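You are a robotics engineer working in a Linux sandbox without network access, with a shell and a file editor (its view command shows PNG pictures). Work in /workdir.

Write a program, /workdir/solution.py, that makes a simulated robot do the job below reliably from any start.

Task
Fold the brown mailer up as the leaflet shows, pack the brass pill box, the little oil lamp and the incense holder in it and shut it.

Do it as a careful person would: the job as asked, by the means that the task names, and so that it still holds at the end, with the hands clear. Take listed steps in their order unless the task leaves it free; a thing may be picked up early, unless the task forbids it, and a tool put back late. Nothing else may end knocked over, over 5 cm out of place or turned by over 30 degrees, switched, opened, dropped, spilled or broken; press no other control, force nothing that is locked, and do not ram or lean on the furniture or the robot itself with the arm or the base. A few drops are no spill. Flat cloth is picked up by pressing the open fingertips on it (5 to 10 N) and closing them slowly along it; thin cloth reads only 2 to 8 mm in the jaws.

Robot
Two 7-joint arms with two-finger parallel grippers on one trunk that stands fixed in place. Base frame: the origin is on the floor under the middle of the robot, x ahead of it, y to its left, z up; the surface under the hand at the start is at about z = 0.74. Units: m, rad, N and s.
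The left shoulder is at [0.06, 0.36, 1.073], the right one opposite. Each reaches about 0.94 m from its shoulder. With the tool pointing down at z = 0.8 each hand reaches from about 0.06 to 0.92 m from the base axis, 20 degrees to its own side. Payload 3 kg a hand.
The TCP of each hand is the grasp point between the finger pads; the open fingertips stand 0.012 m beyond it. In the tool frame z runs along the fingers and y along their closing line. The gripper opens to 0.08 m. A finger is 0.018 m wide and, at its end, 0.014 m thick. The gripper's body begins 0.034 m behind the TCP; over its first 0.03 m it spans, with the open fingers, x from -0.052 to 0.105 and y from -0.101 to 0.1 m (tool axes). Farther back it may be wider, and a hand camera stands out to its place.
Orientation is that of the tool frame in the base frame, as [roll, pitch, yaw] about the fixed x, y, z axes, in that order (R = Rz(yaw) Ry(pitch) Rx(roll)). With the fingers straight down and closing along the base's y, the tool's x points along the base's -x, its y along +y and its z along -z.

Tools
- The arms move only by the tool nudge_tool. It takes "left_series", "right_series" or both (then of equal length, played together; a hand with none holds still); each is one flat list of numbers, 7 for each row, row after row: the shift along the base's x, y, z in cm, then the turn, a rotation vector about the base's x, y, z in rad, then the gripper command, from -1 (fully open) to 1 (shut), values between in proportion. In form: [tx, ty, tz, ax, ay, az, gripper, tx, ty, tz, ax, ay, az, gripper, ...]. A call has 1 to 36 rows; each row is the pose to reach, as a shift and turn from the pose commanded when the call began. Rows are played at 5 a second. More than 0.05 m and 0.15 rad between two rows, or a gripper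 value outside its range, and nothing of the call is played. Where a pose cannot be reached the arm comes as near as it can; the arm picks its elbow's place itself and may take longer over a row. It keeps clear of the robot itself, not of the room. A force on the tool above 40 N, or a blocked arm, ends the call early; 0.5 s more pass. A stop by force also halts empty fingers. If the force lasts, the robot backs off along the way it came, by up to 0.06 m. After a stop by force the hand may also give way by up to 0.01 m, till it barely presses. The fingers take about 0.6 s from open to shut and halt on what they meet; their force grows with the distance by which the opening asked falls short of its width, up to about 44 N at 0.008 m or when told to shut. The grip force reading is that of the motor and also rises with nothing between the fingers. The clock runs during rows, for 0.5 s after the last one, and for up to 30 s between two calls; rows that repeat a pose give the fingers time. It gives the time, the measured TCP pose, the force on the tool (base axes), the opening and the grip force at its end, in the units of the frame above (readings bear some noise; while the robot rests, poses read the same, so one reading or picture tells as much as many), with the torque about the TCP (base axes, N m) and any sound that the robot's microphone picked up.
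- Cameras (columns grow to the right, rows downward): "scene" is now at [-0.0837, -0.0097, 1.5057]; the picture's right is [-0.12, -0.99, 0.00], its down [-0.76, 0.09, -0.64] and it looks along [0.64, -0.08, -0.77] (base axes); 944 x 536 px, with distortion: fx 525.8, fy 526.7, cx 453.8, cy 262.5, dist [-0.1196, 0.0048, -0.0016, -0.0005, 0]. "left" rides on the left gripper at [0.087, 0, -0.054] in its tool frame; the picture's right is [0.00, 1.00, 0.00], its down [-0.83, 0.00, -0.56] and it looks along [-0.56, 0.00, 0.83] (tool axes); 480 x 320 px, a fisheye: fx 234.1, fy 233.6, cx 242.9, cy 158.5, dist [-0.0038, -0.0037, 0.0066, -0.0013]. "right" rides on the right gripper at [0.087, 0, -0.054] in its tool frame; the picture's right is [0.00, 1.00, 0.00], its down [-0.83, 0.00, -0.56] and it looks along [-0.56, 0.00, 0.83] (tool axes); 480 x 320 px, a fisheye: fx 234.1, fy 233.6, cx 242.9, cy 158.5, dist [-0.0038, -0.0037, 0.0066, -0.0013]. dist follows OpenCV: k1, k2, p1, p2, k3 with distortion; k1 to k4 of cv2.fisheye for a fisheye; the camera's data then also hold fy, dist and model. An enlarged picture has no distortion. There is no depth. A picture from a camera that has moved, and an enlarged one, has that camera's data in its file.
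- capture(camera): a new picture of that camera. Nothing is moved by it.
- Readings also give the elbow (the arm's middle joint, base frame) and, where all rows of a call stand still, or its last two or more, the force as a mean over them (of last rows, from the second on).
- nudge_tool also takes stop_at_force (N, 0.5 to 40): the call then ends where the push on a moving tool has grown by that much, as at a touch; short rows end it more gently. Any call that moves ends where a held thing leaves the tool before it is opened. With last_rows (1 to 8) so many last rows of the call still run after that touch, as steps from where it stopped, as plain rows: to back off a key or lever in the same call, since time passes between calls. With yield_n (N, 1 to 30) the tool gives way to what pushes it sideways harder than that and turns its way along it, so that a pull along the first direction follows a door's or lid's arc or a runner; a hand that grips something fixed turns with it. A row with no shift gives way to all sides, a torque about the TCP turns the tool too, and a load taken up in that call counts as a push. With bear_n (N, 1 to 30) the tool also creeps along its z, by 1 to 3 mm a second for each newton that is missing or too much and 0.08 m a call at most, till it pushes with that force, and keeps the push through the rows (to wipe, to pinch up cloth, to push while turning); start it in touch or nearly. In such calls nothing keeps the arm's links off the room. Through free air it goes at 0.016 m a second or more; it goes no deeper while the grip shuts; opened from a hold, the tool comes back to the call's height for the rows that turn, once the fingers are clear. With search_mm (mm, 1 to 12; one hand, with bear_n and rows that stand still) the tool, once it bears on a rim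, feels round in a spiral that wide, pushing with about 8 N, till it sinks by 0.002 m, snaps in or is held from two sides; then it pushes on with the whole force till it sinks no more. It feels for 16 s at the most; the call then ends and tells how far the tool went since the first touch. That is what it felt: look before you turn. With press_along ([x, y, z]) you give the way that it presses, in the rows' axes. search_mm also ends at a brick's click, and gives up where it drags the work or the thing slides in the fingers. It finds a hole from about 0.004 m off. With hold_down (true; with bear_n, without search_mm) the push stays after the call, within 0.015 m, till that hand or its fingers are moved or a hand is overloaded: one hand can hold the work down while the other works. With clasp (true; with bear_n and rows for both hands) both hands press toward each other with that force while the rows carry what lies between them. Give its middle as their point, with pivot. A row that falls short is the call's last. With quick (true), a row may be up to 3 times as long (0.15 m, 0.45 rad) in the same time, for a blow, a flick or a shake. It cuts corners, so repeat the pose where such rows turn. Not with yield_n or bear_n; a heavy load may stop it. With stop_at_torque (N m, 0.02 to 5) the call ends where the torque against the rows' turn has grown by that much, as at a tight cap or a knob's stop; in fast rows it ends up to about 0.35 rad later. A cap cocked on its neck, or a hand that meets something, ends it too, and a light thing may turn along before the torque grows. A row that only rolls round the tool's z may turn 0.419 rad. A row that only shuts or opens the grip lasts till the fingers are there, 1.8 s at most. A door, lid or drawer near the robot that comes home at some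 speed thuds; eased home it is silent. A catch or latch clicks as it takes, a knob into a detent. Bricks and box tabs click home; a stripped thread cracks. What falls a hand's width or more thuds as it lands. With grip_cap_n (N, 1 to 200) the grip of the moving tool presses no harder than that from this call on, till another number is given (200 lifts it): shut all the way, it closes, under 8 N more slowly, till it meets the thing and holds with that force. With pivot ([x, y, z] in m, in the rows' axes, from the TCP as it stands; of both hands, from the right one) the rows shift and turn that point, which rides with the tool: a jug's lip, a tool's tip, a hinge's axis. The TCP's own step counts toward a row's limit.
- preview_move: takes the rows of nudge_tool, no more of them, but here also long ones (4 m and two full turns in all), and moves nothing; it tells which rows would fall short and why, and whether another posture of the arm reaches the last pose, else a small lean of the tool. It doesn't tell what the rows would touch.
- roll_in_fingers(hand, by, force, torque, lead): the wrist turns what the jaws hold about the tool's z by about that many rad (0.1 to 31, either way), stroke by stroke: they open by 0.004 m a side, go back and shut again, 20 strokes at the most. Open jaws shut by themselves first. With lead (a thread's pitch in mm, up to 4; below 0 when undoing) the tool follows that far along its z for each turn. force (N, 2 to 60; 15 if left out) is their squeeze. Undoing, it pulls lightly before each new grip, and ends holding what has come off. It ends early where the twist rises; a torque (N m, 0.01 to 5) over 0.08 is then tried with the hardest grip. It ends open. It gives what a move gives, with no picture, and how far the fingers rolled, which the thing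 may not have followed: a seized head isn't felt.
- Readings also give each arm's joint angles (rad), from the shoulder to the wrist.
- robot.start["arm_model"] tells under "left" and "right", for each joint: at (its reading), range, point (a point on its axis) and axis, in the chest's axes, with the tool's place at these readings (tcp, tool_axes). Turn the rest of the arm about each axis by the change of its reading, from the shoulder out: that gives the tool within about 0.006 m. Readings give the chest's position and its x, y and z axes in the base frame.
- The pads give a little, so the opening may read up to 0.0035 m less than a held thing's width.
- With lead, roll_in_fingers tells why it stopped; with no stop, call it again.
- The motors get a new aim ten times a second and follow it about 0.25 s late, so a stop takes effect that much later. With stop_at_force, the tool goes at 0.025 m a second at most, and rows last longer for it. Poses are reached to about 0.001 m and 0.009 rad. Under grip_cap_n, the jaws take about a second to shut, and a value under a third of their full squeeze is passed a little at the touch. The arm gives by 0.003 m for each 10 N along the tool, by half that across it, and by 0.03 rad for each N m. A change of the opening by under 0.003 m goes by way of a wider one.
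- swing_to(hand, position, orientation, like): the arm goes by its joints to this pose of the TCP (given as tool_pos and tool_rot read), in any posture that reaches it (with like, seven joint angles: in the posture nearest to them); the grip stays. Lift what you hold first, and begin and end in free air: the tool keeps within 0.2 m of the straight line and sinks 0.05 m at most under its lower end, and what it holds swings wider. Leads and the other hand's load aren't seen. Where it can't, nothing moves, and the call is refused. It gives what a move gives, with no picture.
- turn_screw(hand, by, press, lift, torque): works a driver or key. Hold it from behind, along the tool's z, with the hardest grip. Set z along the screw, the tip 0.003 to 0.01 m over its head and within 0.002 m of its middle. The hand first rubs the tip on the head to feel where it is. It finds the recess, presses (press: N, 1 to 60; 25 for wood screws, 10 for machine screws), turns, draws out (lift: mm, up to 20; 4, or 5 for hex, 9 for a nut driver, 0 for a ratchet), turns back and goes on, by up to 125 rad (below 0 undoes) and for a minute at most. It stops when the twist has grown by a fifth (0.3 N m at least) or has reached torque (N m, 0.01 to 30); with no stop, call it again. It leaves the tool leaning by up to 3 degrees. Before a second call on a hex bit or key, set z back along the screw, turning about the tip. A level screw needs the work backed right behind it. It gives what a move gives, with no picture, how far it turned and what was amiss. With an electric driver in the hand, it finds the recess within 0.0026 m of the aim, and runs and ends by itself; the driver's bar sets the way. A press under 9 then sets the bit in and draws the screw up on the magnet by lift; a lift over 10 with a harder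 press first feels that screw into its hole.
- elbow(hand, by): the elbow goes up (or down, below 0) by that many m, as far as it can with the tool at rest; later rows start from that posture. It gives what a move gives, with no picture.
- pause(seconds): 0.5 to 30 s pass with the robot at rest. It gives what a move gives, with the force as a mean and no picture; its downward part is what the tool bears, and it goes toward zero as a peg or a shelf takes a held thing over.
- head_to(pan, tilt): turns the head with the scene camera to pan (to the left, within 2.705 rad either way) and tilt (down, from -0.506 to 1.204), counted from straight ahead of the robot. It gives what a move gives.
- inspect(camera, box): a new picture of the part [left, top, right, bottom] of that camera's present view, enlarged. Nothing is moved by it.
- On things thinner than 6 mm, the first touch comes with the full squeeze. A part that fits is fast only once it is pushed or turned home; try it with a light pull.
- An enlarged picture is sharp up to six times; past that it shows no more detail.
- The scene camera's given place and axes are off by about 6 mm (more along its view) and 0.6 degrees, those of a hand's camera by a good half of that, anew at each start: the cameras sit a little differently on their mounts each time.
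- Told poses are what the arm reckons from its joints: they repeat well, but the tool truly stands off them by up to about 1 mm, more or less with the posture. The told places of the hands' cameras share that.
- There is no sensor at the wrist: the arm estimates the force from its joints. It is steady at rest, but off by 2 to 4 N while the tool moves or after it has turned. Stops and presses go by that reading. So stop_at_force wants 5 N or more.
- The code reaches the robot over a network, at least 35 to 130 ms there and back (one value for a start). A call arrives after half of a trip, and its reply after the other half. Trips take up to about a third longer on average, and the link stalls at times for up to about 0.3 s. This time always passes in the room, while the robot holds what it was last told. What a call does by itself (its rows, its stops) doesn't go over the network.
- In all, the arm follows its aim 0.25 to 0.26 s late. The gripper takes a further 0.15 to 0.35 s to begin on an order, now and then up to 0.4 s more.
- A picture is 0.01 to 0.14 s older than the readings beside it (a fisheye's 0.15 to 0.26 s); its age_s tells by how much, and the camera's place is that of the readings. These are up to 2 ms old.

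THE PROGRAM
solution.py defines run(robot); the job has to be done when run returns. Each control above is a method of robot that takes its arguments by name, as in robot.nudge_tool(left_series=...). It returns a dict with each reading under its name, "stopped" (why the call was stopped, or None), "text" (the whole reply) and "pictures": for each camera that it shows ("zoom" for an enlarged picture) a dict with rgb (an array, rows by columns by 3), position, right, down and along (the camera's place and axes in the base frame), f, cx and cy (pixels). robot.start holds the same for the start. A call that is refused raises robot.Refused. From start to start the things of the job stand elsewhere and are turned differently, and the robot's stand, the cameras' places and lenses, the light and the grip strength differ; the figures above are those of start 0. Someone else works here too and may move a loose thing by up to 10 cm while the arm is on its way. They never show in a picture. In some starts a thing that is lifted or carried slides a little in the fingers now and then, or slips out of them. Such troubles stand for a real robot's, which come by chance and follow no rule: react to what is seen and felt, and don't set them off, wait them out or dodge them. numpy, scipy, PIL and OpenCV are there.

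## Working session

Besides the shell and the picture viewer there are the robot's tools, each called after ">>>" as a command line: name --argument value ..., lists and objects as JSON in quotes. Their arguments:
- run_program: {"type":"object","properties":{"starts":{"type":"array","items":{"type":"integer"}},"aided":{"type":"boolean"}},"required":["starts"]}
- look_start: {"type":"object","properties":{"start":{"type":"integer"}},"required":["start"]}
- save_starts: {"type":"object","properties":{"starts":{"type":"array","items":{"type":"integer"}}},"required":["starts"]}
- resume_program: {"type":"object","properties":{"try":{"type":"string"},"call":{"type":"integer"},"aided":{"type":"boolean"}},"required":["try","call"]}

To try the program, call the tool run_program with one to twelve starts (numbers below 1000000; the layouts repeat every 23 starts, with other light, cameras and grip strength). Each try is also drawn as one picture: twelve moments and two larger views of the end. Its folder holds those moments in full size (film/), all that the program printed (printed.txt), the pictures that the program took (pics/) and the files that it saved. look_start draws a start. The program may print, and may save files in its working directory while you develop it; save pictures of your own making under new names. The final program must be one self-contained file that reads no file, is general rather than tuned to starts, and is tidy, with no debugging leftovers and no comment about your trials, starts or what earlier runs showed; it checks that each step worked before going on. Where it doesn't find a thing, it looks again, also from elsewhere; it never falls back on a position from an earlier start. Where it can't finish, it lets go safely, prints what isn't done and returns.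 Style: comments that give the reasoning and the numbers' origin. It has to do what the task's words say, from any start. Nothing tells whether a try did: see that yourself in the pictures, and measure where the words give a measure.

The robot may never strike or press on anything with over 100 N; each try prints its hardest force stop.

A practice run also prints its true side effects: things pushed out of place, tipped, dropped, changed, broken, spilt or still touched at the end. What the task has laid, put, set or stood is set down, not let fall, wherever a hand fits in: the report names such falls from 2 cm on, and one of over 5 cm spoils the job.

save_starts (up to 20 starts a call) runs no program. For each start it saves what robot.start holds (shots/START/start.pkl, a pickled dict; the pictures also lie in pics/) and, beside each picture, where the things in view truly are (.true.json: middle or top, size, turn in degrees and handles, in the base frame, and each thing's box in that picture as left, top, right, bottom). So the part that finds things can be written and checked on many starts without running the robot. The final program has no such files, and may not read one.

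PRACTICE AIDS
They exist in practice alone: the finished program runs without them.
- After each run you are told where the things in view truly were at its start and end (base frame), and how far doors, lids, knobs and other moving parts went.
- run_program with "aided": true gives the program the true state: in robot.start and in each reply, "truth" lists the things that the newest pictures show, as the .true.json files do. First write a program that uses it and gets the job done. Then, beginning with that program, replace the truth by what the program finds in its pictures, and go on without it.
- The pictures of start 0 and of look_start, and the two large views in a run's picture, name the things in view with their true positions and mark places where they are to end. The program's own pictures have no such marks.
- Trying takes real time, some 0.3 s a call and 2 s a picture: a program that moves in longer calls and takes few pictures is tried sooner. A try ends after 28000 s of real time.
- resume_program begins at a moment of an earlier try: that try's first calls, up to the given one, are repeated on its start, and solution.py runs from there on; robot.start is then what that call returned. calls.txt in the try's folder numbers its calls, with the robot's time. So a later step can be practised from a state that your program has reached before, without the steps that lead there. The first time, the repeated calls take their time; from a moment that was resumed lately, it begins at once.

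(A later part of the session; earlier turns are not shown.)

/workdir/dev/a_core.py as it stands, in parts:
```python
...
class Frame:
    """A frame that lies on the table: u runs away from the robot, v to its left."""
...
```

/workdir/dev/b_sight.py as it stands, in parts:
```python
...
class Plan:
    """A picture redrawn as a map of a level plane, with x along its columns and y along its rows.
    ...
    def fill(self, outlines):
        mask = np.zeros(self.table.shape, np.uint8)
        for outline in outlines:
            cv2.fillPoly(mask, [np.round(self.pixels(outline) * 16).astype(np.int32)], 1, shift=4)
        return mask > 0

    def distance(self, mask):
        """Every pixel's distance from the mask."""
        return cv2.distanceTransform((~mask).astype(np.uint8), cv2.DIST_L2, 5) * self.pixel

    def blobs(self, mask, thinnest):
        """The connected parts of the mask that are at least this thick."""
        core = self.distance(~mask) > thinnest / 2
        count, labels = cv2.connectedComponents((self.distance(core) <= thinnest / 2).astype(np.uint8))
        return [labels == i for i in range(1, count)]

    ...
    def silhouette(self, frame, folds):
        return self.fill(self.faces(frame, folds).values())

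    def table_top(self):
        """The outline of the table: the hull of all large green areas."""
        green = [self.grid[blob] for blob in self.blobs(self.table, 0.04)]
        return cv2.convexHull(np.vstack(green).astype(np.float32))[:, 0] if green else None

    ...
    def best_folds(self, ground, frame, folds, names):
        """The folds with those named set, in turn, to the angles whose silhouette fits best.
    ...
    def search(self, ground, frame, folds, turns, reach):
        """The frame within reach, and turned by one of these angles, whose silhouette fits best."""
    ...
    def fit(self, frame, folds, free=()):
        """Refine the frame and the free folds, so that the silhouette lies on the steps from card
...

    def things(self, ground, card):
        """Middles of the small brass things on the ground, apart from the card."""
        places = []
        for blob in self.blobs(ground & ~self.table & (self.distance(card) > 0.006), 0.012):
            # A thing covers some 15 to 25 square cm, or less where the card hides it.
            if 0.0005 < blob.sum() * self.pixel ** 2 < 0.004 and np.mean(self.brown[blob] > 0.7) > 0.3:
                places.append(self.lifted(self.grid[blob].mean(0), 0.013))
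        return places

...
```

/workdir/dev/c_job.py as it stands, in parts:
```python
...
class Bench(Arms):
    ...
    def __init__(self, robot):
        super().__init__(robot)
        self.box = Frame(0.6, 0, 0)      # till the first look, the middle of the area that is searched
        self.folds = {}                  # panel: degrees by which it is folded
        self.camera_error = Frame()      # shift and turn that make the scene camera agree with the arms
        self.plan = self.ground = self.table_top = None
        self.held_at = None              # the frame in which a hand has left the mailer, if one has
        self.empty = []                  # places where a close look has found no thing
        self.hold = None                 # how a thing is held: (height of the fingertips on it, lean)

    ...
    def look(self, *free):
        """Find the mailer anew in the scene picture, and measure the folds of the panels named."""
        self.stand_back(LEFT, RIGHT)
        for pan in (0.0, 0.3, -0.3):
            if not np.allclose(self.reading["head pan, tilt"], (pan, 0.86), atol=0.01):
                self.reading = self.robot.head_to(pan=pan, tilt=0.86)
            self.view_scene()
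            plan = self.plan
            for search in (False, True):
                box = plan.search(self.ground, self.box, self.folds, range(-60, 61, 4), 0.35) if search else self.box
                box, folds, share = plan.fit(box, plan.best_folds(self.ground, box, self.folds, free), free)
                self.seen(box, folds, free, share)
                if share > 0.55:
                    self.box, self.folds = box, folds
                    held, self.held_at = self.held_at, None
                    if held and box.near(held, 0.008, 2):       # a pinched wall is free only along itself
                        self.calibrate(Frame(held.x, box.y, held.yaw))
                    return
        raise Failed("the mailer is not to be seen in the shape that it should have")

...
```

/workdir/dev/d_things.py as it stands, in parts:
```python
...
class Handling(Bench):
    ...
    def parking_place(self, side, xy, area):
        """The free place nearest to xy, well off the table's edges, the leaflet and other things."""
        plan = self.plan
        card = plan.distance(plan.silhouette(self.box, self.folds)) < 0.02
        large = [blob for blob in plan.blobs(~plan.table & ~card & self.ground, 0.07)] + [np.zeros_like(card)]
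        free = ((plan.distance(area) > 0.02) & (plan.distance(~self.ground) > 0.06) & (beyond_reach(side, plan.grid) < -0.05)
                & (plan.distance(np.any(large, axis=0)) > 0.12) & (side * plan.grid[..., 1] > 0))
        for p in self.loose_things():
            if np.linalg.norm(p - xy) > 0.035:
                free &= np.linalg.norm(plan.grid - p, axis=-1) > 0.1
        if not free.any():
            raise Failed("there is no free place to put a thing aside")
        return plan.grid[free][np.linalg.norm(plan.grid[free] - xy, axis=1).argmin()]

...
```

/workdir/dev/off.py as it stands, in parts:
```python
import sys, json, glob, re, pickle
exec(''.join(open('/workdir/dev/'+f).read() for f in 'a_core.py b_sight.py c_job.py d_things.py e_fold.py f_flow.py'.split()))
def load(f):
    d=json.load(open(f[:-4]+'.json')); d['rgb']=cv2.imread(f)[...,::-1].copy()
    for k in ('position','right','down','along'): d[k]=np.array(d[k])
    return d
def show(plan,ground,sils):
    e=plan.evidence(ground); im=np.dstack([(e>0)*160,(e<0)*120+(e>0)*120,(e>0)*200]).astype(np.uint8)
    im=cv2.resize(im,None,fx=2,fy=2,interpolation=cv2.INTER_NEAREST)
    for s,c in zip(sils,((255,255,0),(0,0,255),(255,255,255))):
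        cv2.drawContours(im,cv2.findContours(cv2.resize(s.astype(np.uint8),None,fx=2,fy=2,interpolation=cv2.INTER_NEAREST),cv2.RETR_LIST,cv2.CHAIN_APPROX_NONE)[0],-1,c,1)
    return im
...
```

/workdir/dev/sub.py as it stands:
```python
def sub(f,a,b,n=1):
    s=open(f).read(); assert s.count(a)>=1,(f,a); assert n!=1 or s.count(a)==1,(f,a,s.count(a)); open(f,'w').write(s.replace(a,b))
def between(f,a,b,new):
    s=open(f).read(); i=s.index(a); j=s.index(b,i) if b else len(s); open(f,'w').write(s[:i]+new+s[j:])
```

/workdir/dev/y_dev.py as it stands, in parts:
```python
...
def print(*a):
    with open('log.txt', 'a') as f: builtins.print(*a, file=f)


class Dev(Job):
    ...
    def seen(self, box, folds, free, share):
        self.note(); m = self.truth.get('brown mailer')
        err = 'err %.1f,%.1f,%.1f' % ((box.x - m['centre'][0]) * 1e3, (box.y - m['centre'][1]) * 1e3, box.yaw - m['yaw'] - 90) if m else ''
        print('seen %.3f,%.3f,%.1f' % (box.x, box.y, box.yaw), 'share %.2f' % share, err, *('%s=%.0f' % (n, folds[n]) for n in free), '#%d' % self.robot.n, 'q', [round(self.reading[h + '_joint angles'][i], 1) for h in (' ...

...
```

>>> run_program --starts '[46,63,53,56,60,67,51,57]'

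```text
start 46: the program ran to its end; ended at 740 s after 261 calls; force stops 0; side effects: none; picture: runs/060_start46/film.png
truly, at the start (base frame, m): brown mailer middle [0.576, -0.053, 0.741], turned -120.0 degrees; brass pill box middle [0.59, 0.255, 0.751], turned 118.0 degrees; brown mailer inside top [0.58, -0.055, 0.743], turned -120.0 degrees; little oil lamp middle [0.495, -0.425, 0.75], turned -58.0 degrees; incense holder middle [0.576, -0.482, 0.751], turned 134.0 degrees; brown mailer left front ear middle [0.56, 0.094, 0.741], turned to -0.0 degrees (shut 90.0, open 0.0); brown mailer left wall top middle [0.658, 0.09, 0.741], turned to 0.0 degrees (shut 90.0, open 0.0); brown mailer left outer wall middle [0.64, 0.06, 0.741], turned to -0.0 degrees (shut 90.0, open 0.0); brown mailer left inner wall middle [0.675, 0.12, 0.741], turned to 0.0 degrees (shut 90.0, open 0.0); brown mailer right lid wing middle [0.674, -0.236, 0.741], turned to 0.0 degrees (shut 90.0, open 0.0); brown mailer right back ear middle [0.592, -0.2, 0.741], turned to 0.0 degrees (shut 90.0, open 0.0); brown mailer right inner wall middle [0.478, -0.227, 0.741], turned to 0.0 degrees (shut 90.0, open 0.0); brown mailer front wall middle [0.5, -0.01, 0.741], turned to 0.0 degrees (shut 90.0, open 0.0); brown mailer right wall top middle [0.495, -0.197, 0.741], turned to 0.0 degrees (shut 90.0, open 0.0); brown mailer left back ear middle [0.711, 0.008, 0.741], turned to 0.0 degrees (shut 90.0, open 0.0); brown mailer right outer wall middle [0.512, -0.166, 0.741], turned to -0.0 degrees (shut 90.0, open 0.0)
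truly, at the end (base frame, m): brown mailer left wall top middle [0.489, 0.104, 0.805], turned to 88.0 degrees (shut 90.0, open 0.0); brown mailer left lid wing middle [0.49, 0.094, 0.78], turned to 93.0 degrees (shut 90.0, open 0.0); brown mailer left outer wall middle [0.49, 0.107, 0.773], turned to 89.6 degrees (shut 90.0, open 0.0); brown mailer left inner wall middle [0.489, 0.1, 0.774], turned to 91.3 degrees (shut 90.0, open 0.0); brown mailer lid middle [0.487, 0.009, 0.803], turned to 90.2 degrees (shut 90.0, open 0.0); brown mailer back wall middle [0.542, 0.007, 0.773], turned to 91.2 degrees (shut 90.0, open 0.0); brown mailer tuck flap middle [0.432, 0.011, 0.774], turned to 89.4 degrees (shut 90.0, open 0.0); brown mailer front wall middle [0.429, 0.011, 0.773], turned to 88.6 degrees (shut 90.0, open 0.0); brown mailer right wall top middle [0.483, -0.086, 0.805], turned to 89.0 degrees (shut 90.0, open 0.0); brown mailer right lid wing middle [0.484, -0.077, 0.78], turned to 93.6 degrees (shut 90.0, open 0.0); brown mailer right inner wall middle [0.483, -0.083, 0.774], turned to 90.4 degrees (shut 90.0, open 0.0); brown mailer right outer wall middle [0.483, -0.09, 0.773], turned to 89.6 degrees (shut 90.0, open 0.0); lantern column middle [0.612, -0.88, 0.8], turned -90.0 degrees
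truly, parts that move: brown mailer left front ear turns from 90 (shut) to 0 (open) degrees: -0 at the start, -25.8 to 136.7 on the way, 89.5 at the end; brown mailer left wall top turns from 90 (shut) to 0 (open) degrees: 0 at the start, -0.6 to 99 on the way, 88 at the end; brown mailer left outer wall turns from 90 (shut) to 0 (open) degrees: -0 at the start, -0 to 90.4 on the way, 89.6 at the end; brown mailer left inner wall turns from 90 (shut) to 0 (open) degrees: 0 at the start, 0 to 118.9 on the way, 91.3 at the end; brown mailer right lid wing turns from 90 (shut) to 0 (open) degrees: 0 at the start, 0 to 158.4 on the way, 93.6 at the end; brown mailer right back ear turns from 90 (shut) to 0 (open) degrees: 0 at the start, -1.7 to 125.8 on the way, 89.5 at the end; brown mailer right inner wall turns from 90 (shut) to 0 (open) degrees: 0 at the start, 0 to 111.8 on the way, 90.4 at the end; brown mailer front wall turns from 90 (shut) to 0 (open) degrees: 0 at the start, 0 to 145.7 on the way, 88.6 at the end
trying again: stopped in row 4 (left hand): the held thing left the tool; the commanded pose is now the measured one
The mailer is folded, packed and shut.

start 63: the program ran to its end; ended at 845 s after 322 calls; force stops 0; side effects: none; picture: runs/060_start63/film.png
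truly, at the start (base frame, m): brown mailer middle [0.445, 0.047, 0.741], turned -77.0 degrees; brass pill box middle [0.493, 0.33, 0.751], turned -109.0 degrees; brown mailer inside top [0.448, 0.048, 0.743], turned -77.0 degrees; little oil lamp middle [0.636, -0.243, 0.75], turned 165.0 degrees; incense holder middle [0.405, -0.184, 0.751], turned 43.0 degrees; brown mailer left back ear middle [0.501, 0.184, 0.741], turned to 0.0 degrees (shut 90.0, open 0.0); brown mailer left lid wing middle [0.589, 0.194, 0.741], turned to 0.0 degrees (shut 90.0, open 0.0); brown mailer right inner wall middle [0.49, -0.147, 0.741], turned to 0.0 degrees (shut 90.0, open 0.0); brown mailer left wall top middle [0.407, 0.207, 0.741], turned to 0.0 degrees (shut 90.0, open 0.0); brown mailer left inner wall middle [0.399, 0.241, 0.741], turned to 0.0 degrees (shut 90.0, open 0.0); brown mailer left outer wall middle [0.415, 0.174, 0.741], turned to -0.0 degrees (shut 90.0, open 0.0); brown mailer right wall top middle [0.482, -0.114, 0.741], turned to 0.0 degrees (shut 90.0, open 0.0); brown mailer right outer wall middle [0.474, -0.08, 0.741], turned to -0.0 degrees (shut 90.0, open 0.0); brown mailer right back ear middle [0.556, -0.05, 0.741], turned to 0.0 degrees (shut 90.0, open 0.0); brown mailer back wall middle [0.53, 0.067, 0.741], turned to -0.0 degrees (shut 90.0, open 0.0); brown mailer lid middle [0.614, 0.087, 0.741], turned to -0.0 degrees (shut 90.0, open 0.0)
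truly, at the end (base frame, m): brown mailer left wall top middle [0.435, 0.101, 0.805], turned to 87.9 degrees (shut 90.0, open 0.0); brown mailer left lid wing middle [0.435, 0.091, 0.779], turned to 94.3 degrees (shut 90.0, open 0.0); brown mailer left outer wall middle [0.435, 0.104, 0.773], turned to 89.6 degrees (shut 90.0, open 0.0); brown mailer left inner wall middle [0.435, 0.097, 0.774], turned to 91.4 degrees (shut 90.0, open 0.0); brown mailer lid middle [0.432, 0.005, 0.803], turned to 90.7 degrees (shut 90.0, open 0.0); brown mailer back wall middle [0.487, 0.003, 0.773], turned to 91.2 degrees (shut 90.0, open 0.0); brown mailer tuck flap middle [0.377, 0.007, 0.773], turned to 88.9 degrees (shut 90.0, open 0.0); brown mailer front wall middle [0.374, 0.008, 0.773], turned to 88.8 degrees (shut 90.0, open 0.0); brown mailer right wall top middle [0.428, -0.09, 0.805], turned to 88.6 degrees (shut 90.0, open 0.0); lantern column middle [0.562, -0.78, 0.8], turned -90.0 degrees; brown mailer right lid wing middle [0.429, -0.081, 0.779], turned to 92.3 degrees (shut 90.0, open 0.0); brown mailer right inner wall middle [0.428, -0.086, 0.774], turned to 90.8 degrees (shut 90.0, open 0.0); brown mailer right outer wall middle [0.428, -0.093, 0.773], turned to 89.6 degrees (shut 90.0, open 0.0); lantern column middle [0.562, -0.83, 0.8], turned -90.0 degrees; lantern column middle [0.562, -0.88, 0.8], turned -90.0 degrees; pierced brass panel middle [0.698, -0.803, 0.799], turned -30.0 degrees
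truly, parts that move: brown mailer left back ear turns from 90 (shut) to 0 (open) degrees: 0 at the start, -1.7 to 127.6 on the way, 89.5 at the end; brown mailer left lid wing turns from 90 (shut) to 0 (open) degrees: 0 at the start, 0 to 159.3 on the way, 94.3 at the end; brown mailer right inner wall turns from 90 (shut) to 0 (open) degrees: 0 at the start, 0 to 110.9 on the way, 90.8 at the end; brown mailer left wall top turns from 90 (shut) to 0 (open) degrees: 0 at the start, -0.6 to 98.6 on the way, 87.9 at the end; brown mailer left inner wall turns from 90 (shut) to 0 (open) degrees: 0 at the start, 0 to 116.2 on the way, 91.4 at the end; brown mailer left outer wall turns from 90 (shut) to 0 (open) degrees: -0 at the start, -0 to 90.4 on the way, 89.6 at the end; brown mailer right wall top turns from 90 (shut) to 0 (open) degrees: 0 at the start, 0 to 98.9 on the way, 88.6 at the end; brown mailer right outer wall turns from 90 (shut) to 0 (open) degrees: -0 at the start, -0 to 90.4 on the way, 89.6 at the end
trying again: stopped in row 13 (right hand): the held thing left the tool; the commanded pose is now the measured one
trying again: stopped in row 12 (left hand): the held thing left the tool; the commanded pose is now the measured one
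The mailer is folded, packed and shut.

start 53: the program ran to its end; ended at 756 s after 272 calls; force stops 0; side effects: none; picture: runs/060_start53/film.png
truly, at the start (base frame, m): brown mailer middle [0.472, -0.102, 0.741], turned -98.0 degrees; brass pill box middle [0.478, 0.19, 0.751], turned 78.0 degrees; brown mailer inside top [0.476, -0.103, 0.743], turned -98.0 degrees; little oil lamp middle [0.499, -0.505, 0.75], turned -98.0 degrees; incense holder middle [0.653, -0.318, 0.751], turned 59.0 degrees; brown mailer right inner wall middle [0.444, -0.3, 0.741], turned to 0.0 degrees (shut 90.0, open 0.0); brown mailer right wall top middle [0.449, -0.266, 0.741], turned to 0.0 degrees (shut 90.0, open 0.0); brown mailer right outer wall middle [0.454, -0.231, 0.741], turned to -0.0 degrees (shut 90.0, open 0.0); brown mailer right back ear middle [0.541, -0.233, 0.741], turned to 0.0 degrees (shut 90.0, open 0.0); brown mailer right lid wing middle [0.629, -0.236, 0.741], turned to 0.0 degrees (shut 90.0, open 0.0); brown mailer right front ear middle [0.369, -0.209, 0.741], turned to -0.0 degrees (shut 90.0, open 0.0); brown mailer left back ear middle [0.575, 0.004, 0.741], turned to 0.0 degrees (shut 90.0, open 0.0); brown mailer left lid wing middle [0.66, -0.018, 0.741], turned to 0.0 degrees (shut 90.0, open 0.0); brown mailer left outer wall middle [0.49, 0.026, 0.741], turned to -0.0 degrees (shut 90.0, open 0.0); brown mailer left wall top middle [0.495, 0.061, 0.741], turned to 0.0 degrees (shut 90.0, open 0.0); brown mailer back wall middle [0.559, -0.115, 0.741], turned to -0.0 degrees (shut 90.0, open 0.0)
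truly, at the end (base frame, m): brown mailer left wall top middle [0.445, 0.103, 0.805], turned to 86.1 degrees (shut 90.0, open 0.0); brown mailer left lid wing middle [0.445, 0.093, 0.779], turned to 93.7 degrees (shut 90.0, open 0.0); brown mailer left outer wall middle [0.445, 0.106, 0.773], turned to 89.6 degrees (shut 90.0, open 0.0); brown mailer left inner wall middle [0.445, 0.099, 0.774], turned to 93.2 degrees (shut 90.0, open 0.0); brown mailer lid middle [0.445, 0.008, 0.802], turned to 91.2 degrees (shut 90.0, open 0.0); brown mailer back wall middle [0.501, 0.008, 0.773], turned to 91.2 degrees (shut 90.0, open 0.0); brown mailer tuck flap middle [0.391, 0.008, 0.772], turned to 88.4 degrees (shut 90.0, open 0.0); brown mailer front wall middle [0.388, 0.008, 0.773], turned to 89.1 degrees (shut 90.0, open 0.0); brown mailer right wall top middle [0.445, -0.087, 0.805], turned to 88.2 degrees (shut 90.0, open 0.0); brown mailer right inner wall middle [0.445, -0.084, 0.774], turned to 91.1 degrees (shut 90.0, open 0.0); brown mailer right outer wall middle [0.445, -0.091, 0.773], turned to 89.6 degrees (shut 90.0, open 0.0)
truly, parts that move: brown mailer right inner wall turns from 90 (shut) to 0 (open) degrees: 0 at the start, 0 to 110.6 on the way, 91.1 at the end; brown mailer right wall top turns from 90 (shut) to 0 (open) degrees: 0 at the start, 0 to 99 on the way, 88.2 at the end; brown mailer right outer wall turns from 90 (shut) to 0 (open) degrees: -0 at the start, -0 to 90.4 on the way, 89.6 at the end; brown mailer right back ear turns from 90 (shut) to 0 (open) degrees: 0 at the start, -1.9 to 129.1 on the way, 89.5 at the end; brown mailer right lid wing turns from 90 (shut) to 0 (open) degrees: 0 at the start, 0 to 155.9 on the way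, 92.2 at the end; brown mailer right front ear turns from 90 (shut) to 0 (open) degrees: -0 at the start, -27.9 to 138.7 on the way, 89.5 at the end; brown mailer left back ear turns from 90 (shut) to 0 (open) degrees: 0 at the start, -1.9 to 128.1 on the way, 89.5 at the end; brown mailer left lid wing turns from 90 (shut) to 0 (open) degrees: 0 at the start, 0 to 158.4 on the way, 93.7 at the end
The mailer is folded, packed and shut.

start 56: the program ran to its end; ended at 758 s after 275 calls; force stops 0; side effects: none; picture: runs/060_start56/film.png
truly, at the start (base frame, m): brown mailer middle [0.489, 0.057, 0.741], turned -95.0 degrees; brass pill box middle [0.589, 0.342, 0.751], turned -9.0 degrees; brown mailer inside top [0.493, 0.057, 0.743], turned -95.0 degrees; little oil lamp middle [0.454, -0.278, 0.75], turned 154.0 degrees; incense holder middle [0.388, -0.138, 0.751], turned -106.0 degrees; brown mailer left inner wall middle [0.507, 0.255, 0.741], turned to 0.0 degrees (shut 90.0, open 0.0); brown mailer right inner wall middle [0.471, -0.141, 0.741], turned to 0.0 degrees (shut 90.0, open 0.0); brown mailer left wall top middle [0.504, 0.221, 0.741], turned to 0.0 degrees (shut 90.0, open 0.0); brown mailer right wall top middle [0.474, -0.107, 0.741], turned to 0.0 degrees (shut 90.0, open 0.0); brown mailer left back ear middle [0.586, 0.169, 0.741], turned to 0.0 degrees (shut 90.0, open 0.0); brown mailer left outer wall middle [0.501, 0.187, 0.741], turned to -0.0 degrees (shut 90.0, open 0.0); brown mailer right outer wall middle [0.477, -0.072, 0.741], turned to -0.0 degrees (shut 90.0, open 0.0); brown mailer right back ear middle [0.564, -0.07, 0.741], turned to 0.0 degrees (shut 90.0, open 0.0); brown mailer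 left lid wing middle [0.673, 0.151, 0.741], turned to 0.0 degrees (shut 90.0, open 0.0); brown mailer right front ear middle [0.392, -0.055, 0.741], turned to -0.0 degrees (shut 90.0, open 0.0); brown mailer left front ear middle [0.413, 0.184, 0.741], turned to -0.0 degrees (shut 90.0, open 0.0)
truly, at the end (base frame, m): brown mailer left wall top middle [0.432, 0.103, 0.805], turned to 88.8 degrees (shut 90.0, open 0.0); brown mailer left lid wing middle [0.433, 0.094, 0.779], turned to 90.4 degrees (shut 90.0, open 0.0); brown mailer left outer wall middle [0.432, 0.106, 0.773], turned to 89.6 degrees (shut 90.0, open 0.0); brown mailer left inner wall middle [0.432, 0.099, 0.774], turned to 90.5 degrees (shut 90.0, open 0.0); brown mailer lid middle [0.432, 0.007, 0.802], turned to 91.2 degrees (shut 90.0, open 0.0); brown mailer back wall middle [0.488, 0.007, 0.773], turned to 91.2 degrees (shut 90.0, open 0.0); brown mailer tuck flap middle [0.378, 0.007, 0.772], turned to 88.4 degrees (shut 90.0, open 0.0); brown mailer front wall middle [0.375, 0.007, 0.773], turned to 89.1 degrees (shut 90.0, open 0.0); brown mailer right wall top middle [0.432, -0.088, 0.805], turned to 89.3 degrees (shut 90.0, open 0.0); lantern column middle [0.562, -0.78, 0.8], turned -90.0 degrees; brown mailer right lid wing middle [0.433, -0.078, 0.779], turned to 94.4 degrees (shut 90.0, open 0.0); brown mailer right inner wall middle [0.432, -0.084, 0.774], turned to 90.0 degrees (shut 90.0, open 0.0); brown mailer right outer wall middle [0.432, -0.091, 0.773], turned to 89.6 degrees (shut 90.0, open 0.0); lantern column middle [0.562, -0.83, 0.8], turned -90.0 degrees; lantern column middle [0.562, -0.88, 0.8], turned -90.0 degrees; pierced brass panel middle [0.698, -0.803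, 0.799], turned -30.0 degrees
truly, parts that move: brown mailer left inner wall turns from 90 (shut) to 0 (open) degrees: 0 at the start, 0 to 119.3 on the way, 90.5 at the end; brown mailer right inner wall turns from 90 (shut) to 0 (open) degrees: 0 at the start, 0 to 112.1 on the way, 90 at the end; brown mailer left wall top turns from 90 (shut) to 0 (open) degrees: 0 at the start, -0.6 to 98.9 on the way, 88.8 at the end; brown mailer right wall top turns from 90 (shut) to 0 (open) degrees: 0 at the start, -0.1 to 99.3 on the way, 89.3 at the end; brown mailer left back ear turns from 90 (shut) to 0 (open) degrees: 0 at the start, -1.5 to 127.2 on the way, 89.5 at the end; brown mailer left outer wall turns from 90 (shut) to 0 (open) degrees: -0 at the start, -0 to 90.4 on the way, 89.6 at the end; brown mailer right outer wall turns from 90 (shut) to 0 (open) degrees: -0 at the start, -0 to 90.4 on the way, 89.6 at the end; brown mailer right back ear turns from 90 (shut) to 0 (open) degrees: 0 at the start, -1.4 to 130.2 on the way, 89.5 at the end
The mailer is folded, packed and shut.

start 60: the program ran to its end; ended at 469 s after 166 calls; force stops 0; side effects: none; picture: runs/060_start60/film.png
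truly, at the start (base frame, m): brown mailer middle [0.55, -0.094, 0.741], turned -91.0 degrees; brass pill box middle [0.497, 0.211, 0.751], turned 107.0 degrees; brown mailer inside top [0.554, -0.094, 0.743], turned -91.0 degrees; little oil lamp middle [0.605, -0.428, 0.75], turned -88.0 degrees; incense holder middle [0.764, -0.279, 0.751], turned 145.0 degrees; brown mailer right inner wall middle [0.546, -0.293, 0.741], turned to 0.0 degrees (shut 90.0, open 0.0); brown mailer right wall top middle [0.547, -0.259, 0.741], turned to 0.0 degrees (shut 90.0, open 0.0); brown mailer right front ear middle [0.461, -0.213, 0.741], turned to -0.0 degrees (shut 90.0, open 0.0); brown mailer left back ear middle [0.638, 0.024, 0.741], turned to 0.0 degrees (shut 90.0, open 0.0); brown mailer left inner wall middle [0.553, 0.105, 0.741], turned to 0.0 degrees (shut 90.0, open 0.0); brown mailer right outer wall middle [0.547, -0.224, 0.741], turned to -0.0 degrees (shut 90.0, open 0.0); brown mailer left wall top middle [0.553, 0.07, 0.741], turned to 0.0 degrees (shut 90.0, open 0.0); brown mailer left lid wing middle [0.726, 0.013, 0.741], turned to 0.0 degrees (shut 90.0, open 0.0); brown mailer left outer wall middle [0.552, 0.036, 0.741], turned to -0.0 degrees (shut 90.0, open 0.0); brown mailer right back ear middle [0.634, -0.216, 0.741], turned to 0.0 degrees (shut 90.0, open 0.0); brown mailer left front ear middle [0.465, 0.027, 0.741], turned to -0.0 degrees (shut 90.0, open 0.0)
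truly, at the end (base frame, m): brown mailer middle [0.545, 0.004, 0.741], turned -89.0 degrees; brass pill box middle [0.619, 0.331, 0.751], turned 107.0 degrees; brown mailer inside top [0.549, 0.004, 0.743], turned -89.0 degrees; little oil lamp middle [0.605, -0.428, 0.75], turned -88.0 degrees; incense holder middle [0.764, -0.328, 0.751], turned 145.0 degrees; brown mailer left inner wall middle [0.543, 0.167, 0.818], turned to 1.4 degrees (shut 90.0, open 0.0); brown mailer left wall top middle [0.543, 0.146, 0.791], turned to 1.4 degrees (shut 90.0, open 0.0)
truly, parts that move: brown mailer right inner wall turns from 90 (shut) to 0 (open) degrees: 0 at the start, 0 to 108.7 on the way, 91.7 at the end; brown mailer right wall top turns from 90 (shut) to 0 (open) degrees: 0 at the start, 0 to 98.6 on the way, 87.6 at the end; brown mailer right front ear turns from 90 (shut) to 0 (open) degrees: -0 at the start, -25.7 to 136.8 on the way, 89.5 at the end; brown mailer left back ear turns from 90 (shut) to 0 (open) degrees: 0 at the start, -1.4 to 129.1 on the way, 82.4 at the end; brown mailer left inner wall turns from 90 (shut) to 0 (open) degrees: 0 at the start, 0 to 8.2 on the way, 1.4 at the end; brown mailer right outer wall turns from 90 (shut) to 0 (open) degrees: -0 at the start, -0 to 90.4 on the way, 89.5 at the end; brown mailer left wall top turns from 90 (shut) to 0 (open) degrees: 0 at the start, -0.5 to 9.1 on the way, 1.4 at the end; brown mailer left lid wing turns from 90 (shut) to 0 (open) degrees: 0 at the start, 0 to 1.4 on the way, 1.2 at the end
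Gave up: the mailer is not to be seen in the shape that it should have - not done: the left wall, packing, the wings, the flap, shutting the lid

start 67: the program ran to its end; ended at 824 s after 290 calls; force stops 0; side effects: none; picture: runs/060_start67/film.png
truly, at the start (base frame, m): brown mailer middle [0.596, -0.064, 0.741], turned -66.0 degrees; brass pill box middle [0.777, 0.247, 0.751], turned -5.0 degrees; brown mailer inside top [0.599, -0.063, 0.743], turned -66.0 degrees; little oil lamp middle [0.757, -0.176, 0.75], turned -39.0 degrees; incense holder middle [0.841, -0.16, 0.751], turned -106.0 degrees; brown mailer right front ear middle [0.564, -0.209, 0.741], turned to -0.0 degrees (shut 90.0, open 0.0); brown mailer right inner wall middle [0.675, -0.247, 0.741], turned to 0.0 degrees (shut 90.0, open 0.0); brown mailer right wall top middle [0.662, -0.216, 0.741], turned to 0.0 degrees (shut 90.0, open 0.0); brown mailer right outer wall middle [0.648, -0.184, 0.741], turned to -0.0 degrees (shut 90.0, open 0.0); brown mailer left inner wall middle [0.516, 0.118, 0.741], turned to 0.0 degrees (shut 90.0, open 0.0); brown mailer left wall top middle [0.53, 0.087, 0.741], turned to 0.0 degrees (shut 90.0, open 0.0); brown mailer left back ear middle [0.627, 0.08, 0.741], turned to 0.0 degrees (shut 90.0, open 0.0); brown mailer left outer wall middle [0.544, 0.055, 0.741], turned to -0.0 degrees (shut 90.0, open 0.0); brown mailer left lid wing middle [0.712, 0.106, 0.741], turned to 0.0 degrees (shut 90.0, open 0.0); brown mailer right back ear middle [0.723, -0.14, 0.741], turned to 0.0 degrees (shut 90.0, open 0.0); brown mailer front wall middle [0.515, -0.099, 0.741], turned to 0.0 degrees (shut 90.0, open 0.0)
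truly, at the end (base frame, m): brown mailer left wall top middle [0.538, 0.094, 0.805], turned to 88.8 degrees (shut 90.0, open 0.0); brown mailer left lid wing middle [0.538, 0.084, 0.779], turned to 93.2 degrees (shut 90.0, open 0.0); brown mailer left outer wall middle [0.538, 0.097, 0.773], turned to 89.6 degrees (shut 90.0, open 0.0); brown mailer left inner wall middle [0.537, 0.09, 0.774], turned to 90.5 degrees (shut 90.0, open 0.0); brown mailer lid middle [0.536, -0.001, 0.802], turned to 91.4 degrees (shut 90.0, open 0.0); brown mailer back wall middle [0.591, -0.003, 0.773], turned to 91.0 degrees (shut 90.0, open 0.0); brown mailer front wall middle [0.478, 0.0, 0.773], turned to 89.1 degrees (shut 90.0, open 0.0); brown mailer right wall top middle [0.533, -0.097, 0.805], turned to 88.7 degrees (shut 90.0, open 0.0); brown mailer right inner wall middle [0.533, -0.093, 0.774], turned to 90.7 degrees (shut 90.0, open 0.0); brown mailer right outer wall middle [0.533, -0.1, 0.773], turned to 89.6 degrees (shut 90.0, open 0.0); lantern column middle [0.662, -0.78, 0.8], turned -90.0 degrees; lantern column middle [0.662, -0.83, 0.8], turned -90.0 degrees
truly, parts that move: brown mailer right front ear turns from 90 (shut) to 0 (open) degrees: -0 at the start, -25.4 to 137.8 on the way, 89.5 at the end; brown mailer right inner wall turns from 90 (shut) to 0 (open) degrees: 0 at the start, 0 to 109.7 on the way, 90.7 at the end; brown mailer right wall top turns from 90 (shut) to 0 (open) degrees: 0 at the start, 0 to 99 on the way, 88.7 at the end; brown mailer right outer wall turns from 90 (shut) to 0 (open) degrees: -0 at the start, -0 to 90.4 on the way, 89.6 at the end; brown mailer left inner wall turns from 90 (shut) to 0 (open) degrees: 0 at the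 start, 0 to 110.7 on the way, 90.5 at the end; brown mailer left wall top turns from 90 (shut) to 0 (open) degrees: 0 at the start, -0.5 to 99 on the way, 88.8 at the end; brown mailer left back ear turns from 90 (shut) to 0 (open) degrees: 0 at the start, -1.4 to 127.7 on the way, 89.5 at the end; brown mailer left outer wall turns from 90 (shut) to 0 (open) degrees: -0 at the start, -0 to 90.4 on the way, 89.6 at the end
The mailer is folded, packed and shut.

start 51: the program ran to its end; ended at 805 s after 304 calls; force stops 0; side effects: none; picture: runs/060_start51/film.png
truly, at the start (base frame, m): brown mailer middle [0.578, 0.006, 0.741], turned -107.0 degrees; brass pill box middle [0.595, 0.326, 0.751], turned 152.0 degrees; brown mailer inside top [0.582, 0.004, 0.743], turned -107.0 degrees; little oil lamp middle [0.689, -0.304, 0.75], turned -96.0 degrees; incense holder middle [0.512, -0.33, 0.751], turned 86.0 degrees; brown mailer left wall top middle [0.626, 0.163, 0.741], turned to 0.0 degrees (shut 90.0, open 0.0); brown mailer left outer wall middle [0.616, 0.13, 0.741], turned to -0.0 degrees (shut 90.0, open 0.0); brown mailer left inner wall middle [0.636, 0.196, 0.741], turned to 0.0 degrees (shut 90.0, open 0.0); brown mailer left front ear middle [0.53, 0.146, 0.741], turned to -0.0 degrees (shut 90.0, open 0.0); brown mailer right inner wall middle [0.519, -0.185, 0.741], turned to 0.0 degrees (shut 90.0, open 0.0); brown mailer right wall top middle [0.529, -0.152, 0.741], turned to 0.0 degrees (shut 90.0, open 0.0); brown mailer left back ear middle [0.696, 0.095, 0.741], turned to 0.0 degrees (shut 90.0, open 0.0); brown mailer right back ear middle [0.625, -0.134, 0.741], turned to 0.0 degrees (shut 90.0, open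 0.0); brown mailer right outer wall middle [0.54, -0.119, 0.741], turned to -0.0 degrees (shut 90.0, open 0.0); brown mailer front wall middle [0.494, 0.031, 0.741], turned to 0.0 degrees (shut 90.0, open 0.0); brown mailer right lid wing middle [0.713, -0.151, 0.741], turned to 0.0 degrees (shut 90.0, open 0.0)
truly, at the end (base frame, m): brown mailer left wall top middle [0.539, 0.098, 0.805], turned to 88.4 degrees (shut 90.0, open 0.0); brown mailer left lid wing middle [0.54, 0.089, 0.779], turned to 92.5 degrees (shut 90.0, open 0.0); brown mailer left outer wall middle [0.539, 0.101, 0.773], turned to 89.6 degrees (shut 90.0, open 0.0); brown mailer left inner wall middle [0.539, 0.094, 0.774], turned to 90.9 degrees (shut 90.0, open 0.0); brown mailer lid middle [0.539, 0.003, 0.802], turned to 91.2 degrees (shut 90.0, open 0.0); brown mailer back wall middle [0.595, 0.002, 0.773], turned to 91.2 degrees (shut 90.0, open 0.0); brown mailer front wall middle [0.482, 0.003, 0.773], turned to 89.1 degrees (shut 90.0, open 0.0); brown mailer right wall top middle [0.538, -0.093, 0.805], turned to 86.9 degrees (shut 90.0, open 0.0); brown mailer right inner wall middle [0.538, -0.089, 0.774], turned to 92.5 degrees (shut 90.0, open 0.0); brown mailer right outer wall middle [0.538, -0.096, 0.773], turned to 89.6 degrees (shut 90.0, open 0.0); lantern column middle [0.662, -0.83, 0.8], turned -90.0 degrees
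truly, parts that move: brown mailer left wall top turns from 90 (shut) to 0 (open) degrees: 0 at the start, -0.5 to 98.7 on the way, 88.4 at the end; brown mailer left outer wall turns from 90 (shut) to 0 (open) degrees: -0 at the start, -0 to 90.4 on the way, 89.6 at the end; brown mailer left inner wall turns from 90 (shut) to 0 (open) degrees: 0 at the start, 0 to 110.9 on the way, 90.9 at the end; brown mailer left front ear turns from 90 (shut) to 0 (open) degrees: -0 at the start, -26.9 to 136.7 on the way, 89.5 at the end; brown mailer right inner wall turns from 90 (shut) to 0 (open) degrees: 0 at the start, 0 to 111.2 on the way, 92.5 at the end; brown mailer right wall top turns from 90 (shut) to 0 (open) degrees: 0 at the start, 0 to 99.3 on the way, 86.9 at the end; brown mailer left back ear turns from 90 (shut) to 0 (open) degrees: 0 at the start, -1.9 to 127.6 on the way, 89.5 at the end; brown mailer right back ear turns from 90 (shut) to 0 (open) degrees: 0 at the start, -1.9 to 129.5 on the way, 89.5 at the end
trying again: stopped in row 11 (right hand): the held thing left the tool; the commanded pose is now the measured one
The mailer is folded, packed and shut.

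start 57: the program ran to its end; ended at 777 s after 282 calls; force stops 0; side effects: none; picture: runs/060_start57/film.png
truly, at the start (base frame, m): brown mailer middle [0.549, 0.103, 0.741], turned -117.0 degrees; brass pill box middle [0.667, 0.399, 0.751], turned 68.0 degrees; brown mailer inside top [0.552, 0.102, 0.743], turned -117.0 degrees; little oil lamp middle [0.545, -0.181, 0.75], turned 33.0 degrees; incense holder middle [0.624, -0.218, 0.751], turned 51.0 degrees; brown mailer left front ear middle [0.525, 0.249, 0.741], turned to -0.0 degrees (shut 90.0, open 0.0); brown mailer left wall top middle [0.623, 0.251, 0.741], turned to 0.0 degrees (shut 90.0, open 0.0); brown mailer left inner wall middle [0.638, 0.281, 0.741], turned to 0.0 degrees (shut 90.0, open 0.0); brown mailer left outer wall middle [0.607, 0.219, 0.741], turned to -0.0 degrees (shut 90.0, open 0.0); brown mailer right inner wall middle [0.459, -0.075, 0.741], turned to 0.0 degrees (shut 90.0, open 0.0); brown mailer right wall top middle [0.475, -0.044, 0.741], turned to 0.0 degrees (shut 90.0, open 0.0); brown mailer right back ear middle [0.572, -0.043, 0.741], turned to 0.0 degrees (shut 90.0, open 0.0); brown mailer right outer wall middle [0.49, -0.013, 0.741], turned to -0.0 degrees (shut 90.0, open 0.0); brown mailer right lid wing middle [0.655, -0.074, 0.741], turned to 0.0 degrees (shut 90.0, open 0.0); brown mailer front wall middle [0.47, 0.143, 0.741], turned to 0.0 degrees (shut 90.0, open 0.0); brown mailer left back ear middle [0.68, 0.172, 0.741], turned to 0.0 degrees (shut 90.0, open 0.0)
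truly, at the end (base frame, m): brown mailer left wall top middle [0.489, 0.1, 0.805], turned to 88.7 degrees (shut 90.0, open 0.0); brown mailer left lid wing middle [0.49, 0.09, 0.779], turned to 93.5 degrees (shut 90.0, open 0.0); brown mailer left outer wall middle [0.489, 0.103, 0.773], turned to 89.6 degrees (shut 90.0, open 0.0); brown mailer left inner wall middle [0.489, 0.096, 0.774], turned to 90.6 degrees (shut 90.0, open 0.0); brown mailer lid middle [0.489, 0.005, 0.802], turned to 91.2 degrees (shut 90.0, open 0.0); brown mailer back wall middle [0.544, 0.004, 0.773], turned to 91.2 degrees (shut 90.0, open 0.0); brown mailer front wall middle [0.431, 0.005, 0.773], turned to 88.8 degrees (shut 90.0, open 0.0); lantern column middle [0.612, -0.73, 0.8], turned -90.0 degrees; brown mailer right wall top middle [0.488, -0.091, 0.805], turned to 89.1 degrees (shut 90.0, open 0.0); brown mailer right inner wall middle [0.488, -0.087, 0.774], turned to 90.2 degrees (shut 90.0, open 0.0); brown mailer right outer wall middle [0.488, -0.094, 0.773], turned to 89.6 degrees (shut 90.0, open 0.0); lantern column middle [0.612, -0.78, 0.8], turned -90.0 degrees; lantern column middle [0.612, -0.83, 0.8], turned -90.0 degrees; pierced brass panel middle [0.748, -0.753, 0.799], turned -30.0 degrees; lantern column middle [0.612, -0.88, 0.8], turned -90.0 degrees; column board middle [0.612, -0.855, 0.754], turned -90.0 degrees
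truly, parts that move: brown mailer left front ear turns from 90 (shut) to 0 (open) degrees: -0 at the start, -27.7 to 140.4 on the way, 89.5 at the end; brown mailer left wall top turns from 90 (shut) to 0 (open) degrees: 0 at the start, -0.6 to 99.2 on the way, 88.7 at the end; brown mailer left inner wall turns from 90 (shut) to 0 (open) degrees: 0 at the start, 0 to 118.7 on the way, 90.6 at the end; brown mailer left outer wall turns from 90 (shut) to 0 (open) degrees: -0 at the start, -0 to 90.4 on the way, 89.6 at the end; brown mailer right inner wall turns from 90 (shut) to 0 (open) degrees: 0 at the start, 0 to 110.9 on the way, 90.2 at the end; brown mailer right wall top turns from 90 (shut) to 0 (open) degrees: 0 at the start, 0 to 99.2 on the way, 89.1 at the end; brown mailer right back ear turns from 90 (shut) to 0 (open) degrees: 0 at the start, -1.8 to 128.4 on the way, 89.5 at the end; brown mailer right outer wall turns from 90 (shut) to 0 (open) degrees: -0 at the start, -0 to 90.4 on the way, 89.6 at the end
trying again: the fingers missed the oil lamp
The mailer is folded, packed and shut.
```

```bash
cd /workdir; cp solution.py dev/final_060.py; ls runs/060_start60/pics | grep png | tail -6; tail -12 runs/060_start60/calls.txt; cat runs/060_start60/printed.txt
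```

```text
160_scene.png
161_scene.png
181_scene.png
195_scene.png
197_scene.png
199_scene.png
155 447.4 s nudge_tool
156 451.0 s nudge_tool
157 456.0 s nudge_tool
158 456.0 s capture
159 458.6 s head_to
160 458.7 s capture
161 461.5 s head_to
162 461.5 s capture
163 464.3 s nudge_tool
164 465.9 s nudge_tool
165 467.5 s nudge_tool
166 468.8 s nudge_tool
Gave up: the mailer is not to be seen in the shape that it should have - not done: the left wall, packing, the wings, the flap, shutting the lid
```

```bash
cd /workdir; python - <<'E'
import cv2,numpy as np
a=[cv2.imread('/workdir/runs/060_start60/pics/%s_scene.png'%n) for n in ('181','195')]
cv2.imwrite('/tmp/a.png',np.vstack([i[60:400] for i in a]))
E
```

```text
(no output)
```

View /tmp/a.png

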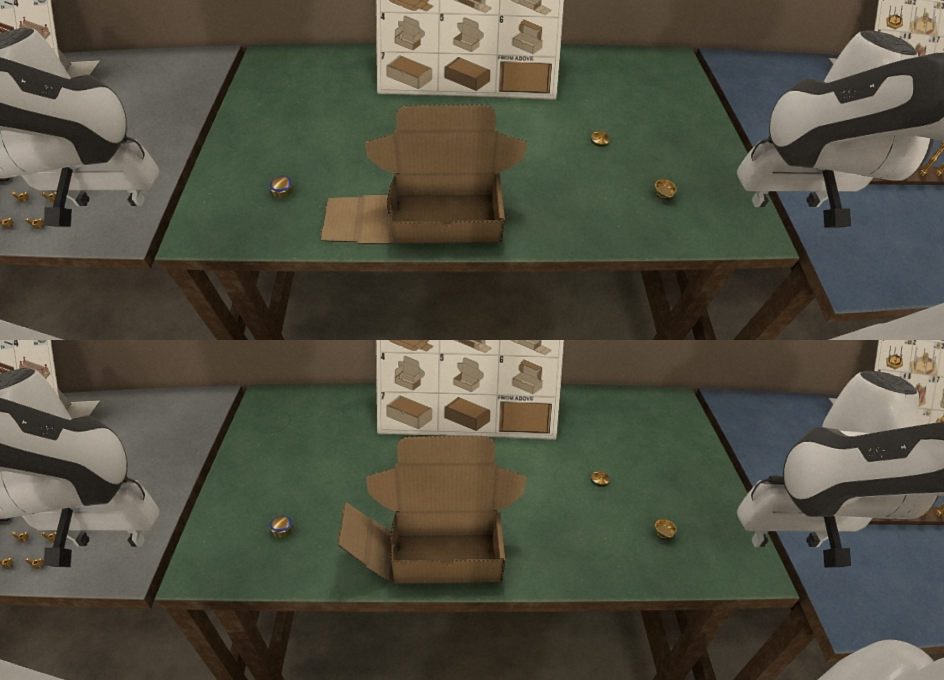

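```bash
cd /workdir; cat > dev/t15.py <<'E'
exec(open('/workdir/dev/off.py').read())
folds={"front wall": 90, "back wall": 90, "left front ear":80,"left back ear":80,"left side wall":48, **{"right " + n: 90 for n in ("front ear", "back ear", "side wall", "wall top", "inner wall")}}
d=load('/workdir/runs/060_start60/pics/195_scene.png'); plan=Plan(d,(0.2,-0.85),(1.25,0.85),0.002); ground=plan.fill([plan.table_top()])
b0=plan.search(ground,Frame(0.545,0,0),folds,range(-8,9,4),0.05); b0,_,s=plan.fit(b0,folds); print(vars(b0)['x'],b0.y,b0.yaw,s)
free=("left side wall","back wall")
bf=plan.best_folds(ground,b0,folds,free); print({n:bf[n] for n in free})
b,f,s=plan.fit(b0,bf,free); print(b.x,b.y,b.yaw,s,{n:f[n] for n in free})
cv2.imwrite('/tmp/a.png',show(plan,ground,[plan.silhouette(b0,folds),plan.silhouette(b,f)])[500:1200,100:1000])
E
python dev/t15.py
```

```text
0.5429425469129033 0.013469982415805241 0.7936305799944682 0.7512983090401069
{'left side wall': 48, 'back wall': 60}
0.5393874822324118 0.013557297009372334 1.0186571137720157 0.4806807256871331 {'left side wall': np.float64(51.37111706902327), 'back wall': np.float64(72.0)}
```

View /tmp/a.png

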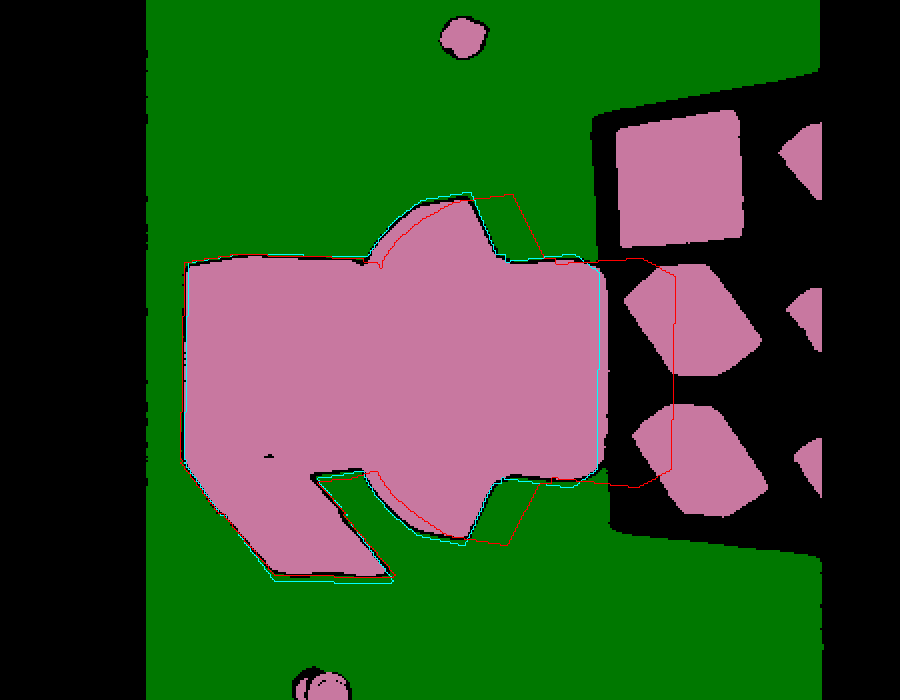

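```bash
cd /workdir/dev; cat > /tmp/ed.py <<'E'
import sys; sys.path.insert(0,'/workdir/dev')
from sub import *
sub('c_job.py','''        self.plan = self.ground = self.table_top = None
''','''        self.plan = self.ground = self.table_top = None
        self.clutter = np.False_         # where the leaflet or another large thing hides the table
''')
between('c_job.py','''            plan = self.plan
            for search in (False, True):''','''                    held, self.held_at''','''            plan, ground = self.plan, self.ground & ~self.clutter
            for search, anew in ((False, free), (False, ()), (True, free)):
                box = plan.search(ground, self.box, self.folds, range(-60, 61, 4), 0.35) if search else self.box
                box, folds, share = plan.fit(box, plan.best_folds(ground, box, self.folds, anew), free)
                self.seen(box, folds, free, share)
                if share > 0.55:
                    self.box, self.folds = box, folds
                    if not folds:        # the leaflet's drawings look like card, and an upright lid is seen against them
                        self.clutter = plan.clutter(self.ground, plan.silhouette(box, folds))
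''')
sub('b_sight.py','''    def things(self, ground, card):''','''    def clutter(self, ground, card):
        """The large things on the ground, apart from the card, with a margin."""
        large = self.blobs(ground & ~self.table & (self.distance(card) > 0.02), 0.07)
        return self.distance(np.any(large + [np.zeros_like(card)], axis=0)) < 0.02

    def things(self, ground, card):''')
between('d_things.py','''        card = plan.distance(plan.silhouette(self.box, self.folds)) < 0.02''','''        free = (''','')
sub('d_things.py','(plan.distance(np.any(large, axis=0)) > 0.12)','(plan.distance(self.clutter) > 0.1)')
E
python /tmp/ed.py; cat > t15.py <<'E'
exec(open('/workdir/dev/off.py').read())
P=sorted(glob.glob('/workdir/runs/060_start60/pics/*scene.png'))
d=load(P[3]); plan=Plan(d,(0.2,-0.85),(1.25,0.85),0.002); ground=plan.fill([plan.table_top()])
b=plan.fit(plan.search(ground,Frame(0.6,0,0),{},range(-60,61,4),0.35),{}); print(P[3],b[0].x,b[0].y,b[2]); clutter=plan.clutter(ground,plan.silhouette(b[0],{}))
folds={"front wall": 90, "back wall": 90, "left front ear":80,"left back ear":80,"left side wall":48, **{"right " + n: 90 for n in ("front ear", "back ear", "side wall", "wall top", "inner wall")}}
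free=("left side wall","back wall")
for n in ('195','197','199'):
    d=load('/workdir/runs/060_start60/pics/%s_scene.png'%n); plan=Plan(d,(0.2,-0.85),(1.25,0.85),0.002); ground=plan.fill([plan.table_top()])&~clutter
    b0=Frame(0.543,0.013,0.8)
    b,f,s=plan.fit(b0,plan.best_folds(ground,b0,folds,free),free); print(round(b.x,4),round(b.y,4),round(b.yaw,1),round(s,2),{n:round(f[n]) for n in free})
E
python t15.py; cd ..; for s in 46 63 51 57; do echo $s; ls runs/060_start$s/pics | grep png | sed 's/.png//; s/_scene/s/; s/_left/L/; s/_right/R/' | tail -32 | tr '\n' ' '; echo; done
```

```text
/workdir/runs/060_start60/pics/039_scene.png 0.5425932277972011 -0.08141554584551268 0.6760736423417905
0.5396 0.0135 1.1 0.8 {'left side wall': 51, 'back wall': 88}
0.5366 0.0155 1.2 0.8 {'left side wall': 51, 'back wall': 88}
0.5417 0.0113 1.0 0.83 {'left side wall': 51, 'back wall': 88}
46
019s 021L 030s 031s 033R 043s 044s 061s 088s 120s 121s 123L 138s 139s 159s 173s 174s 194s 196R 198R 211s 213R 215R 228s 230L 232L 245s 256s 267s 274s 298s 300L 
63
154s 155s 157L 172s 173s 193s 207s 208s 227s 229R 231R 233s 235R 237R 246s 248R 250R 263s 265R 267R 279s 281L 283L 292s 294L 296L 308s 319s 330s 337s 360s 362L 
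51
066s 068R 077s 078s 095s 121s 155s 156s 158L 173s 174s 195s 209s 210s 231s 233R 235R 248s 250R 252R 261s 263R 265R 277s 279L 281L 293s 304s 315s 322s 344s 346L 
57
051s 068s 095s 128s 129s 131L 146s 147s 167s 181s 182s 202s 204R 206R 208s 210R 212R 225s 227R 229R 236s 238R 240R 253s 255L 257L 269s 280s 291s 298s 321s 323L 
```

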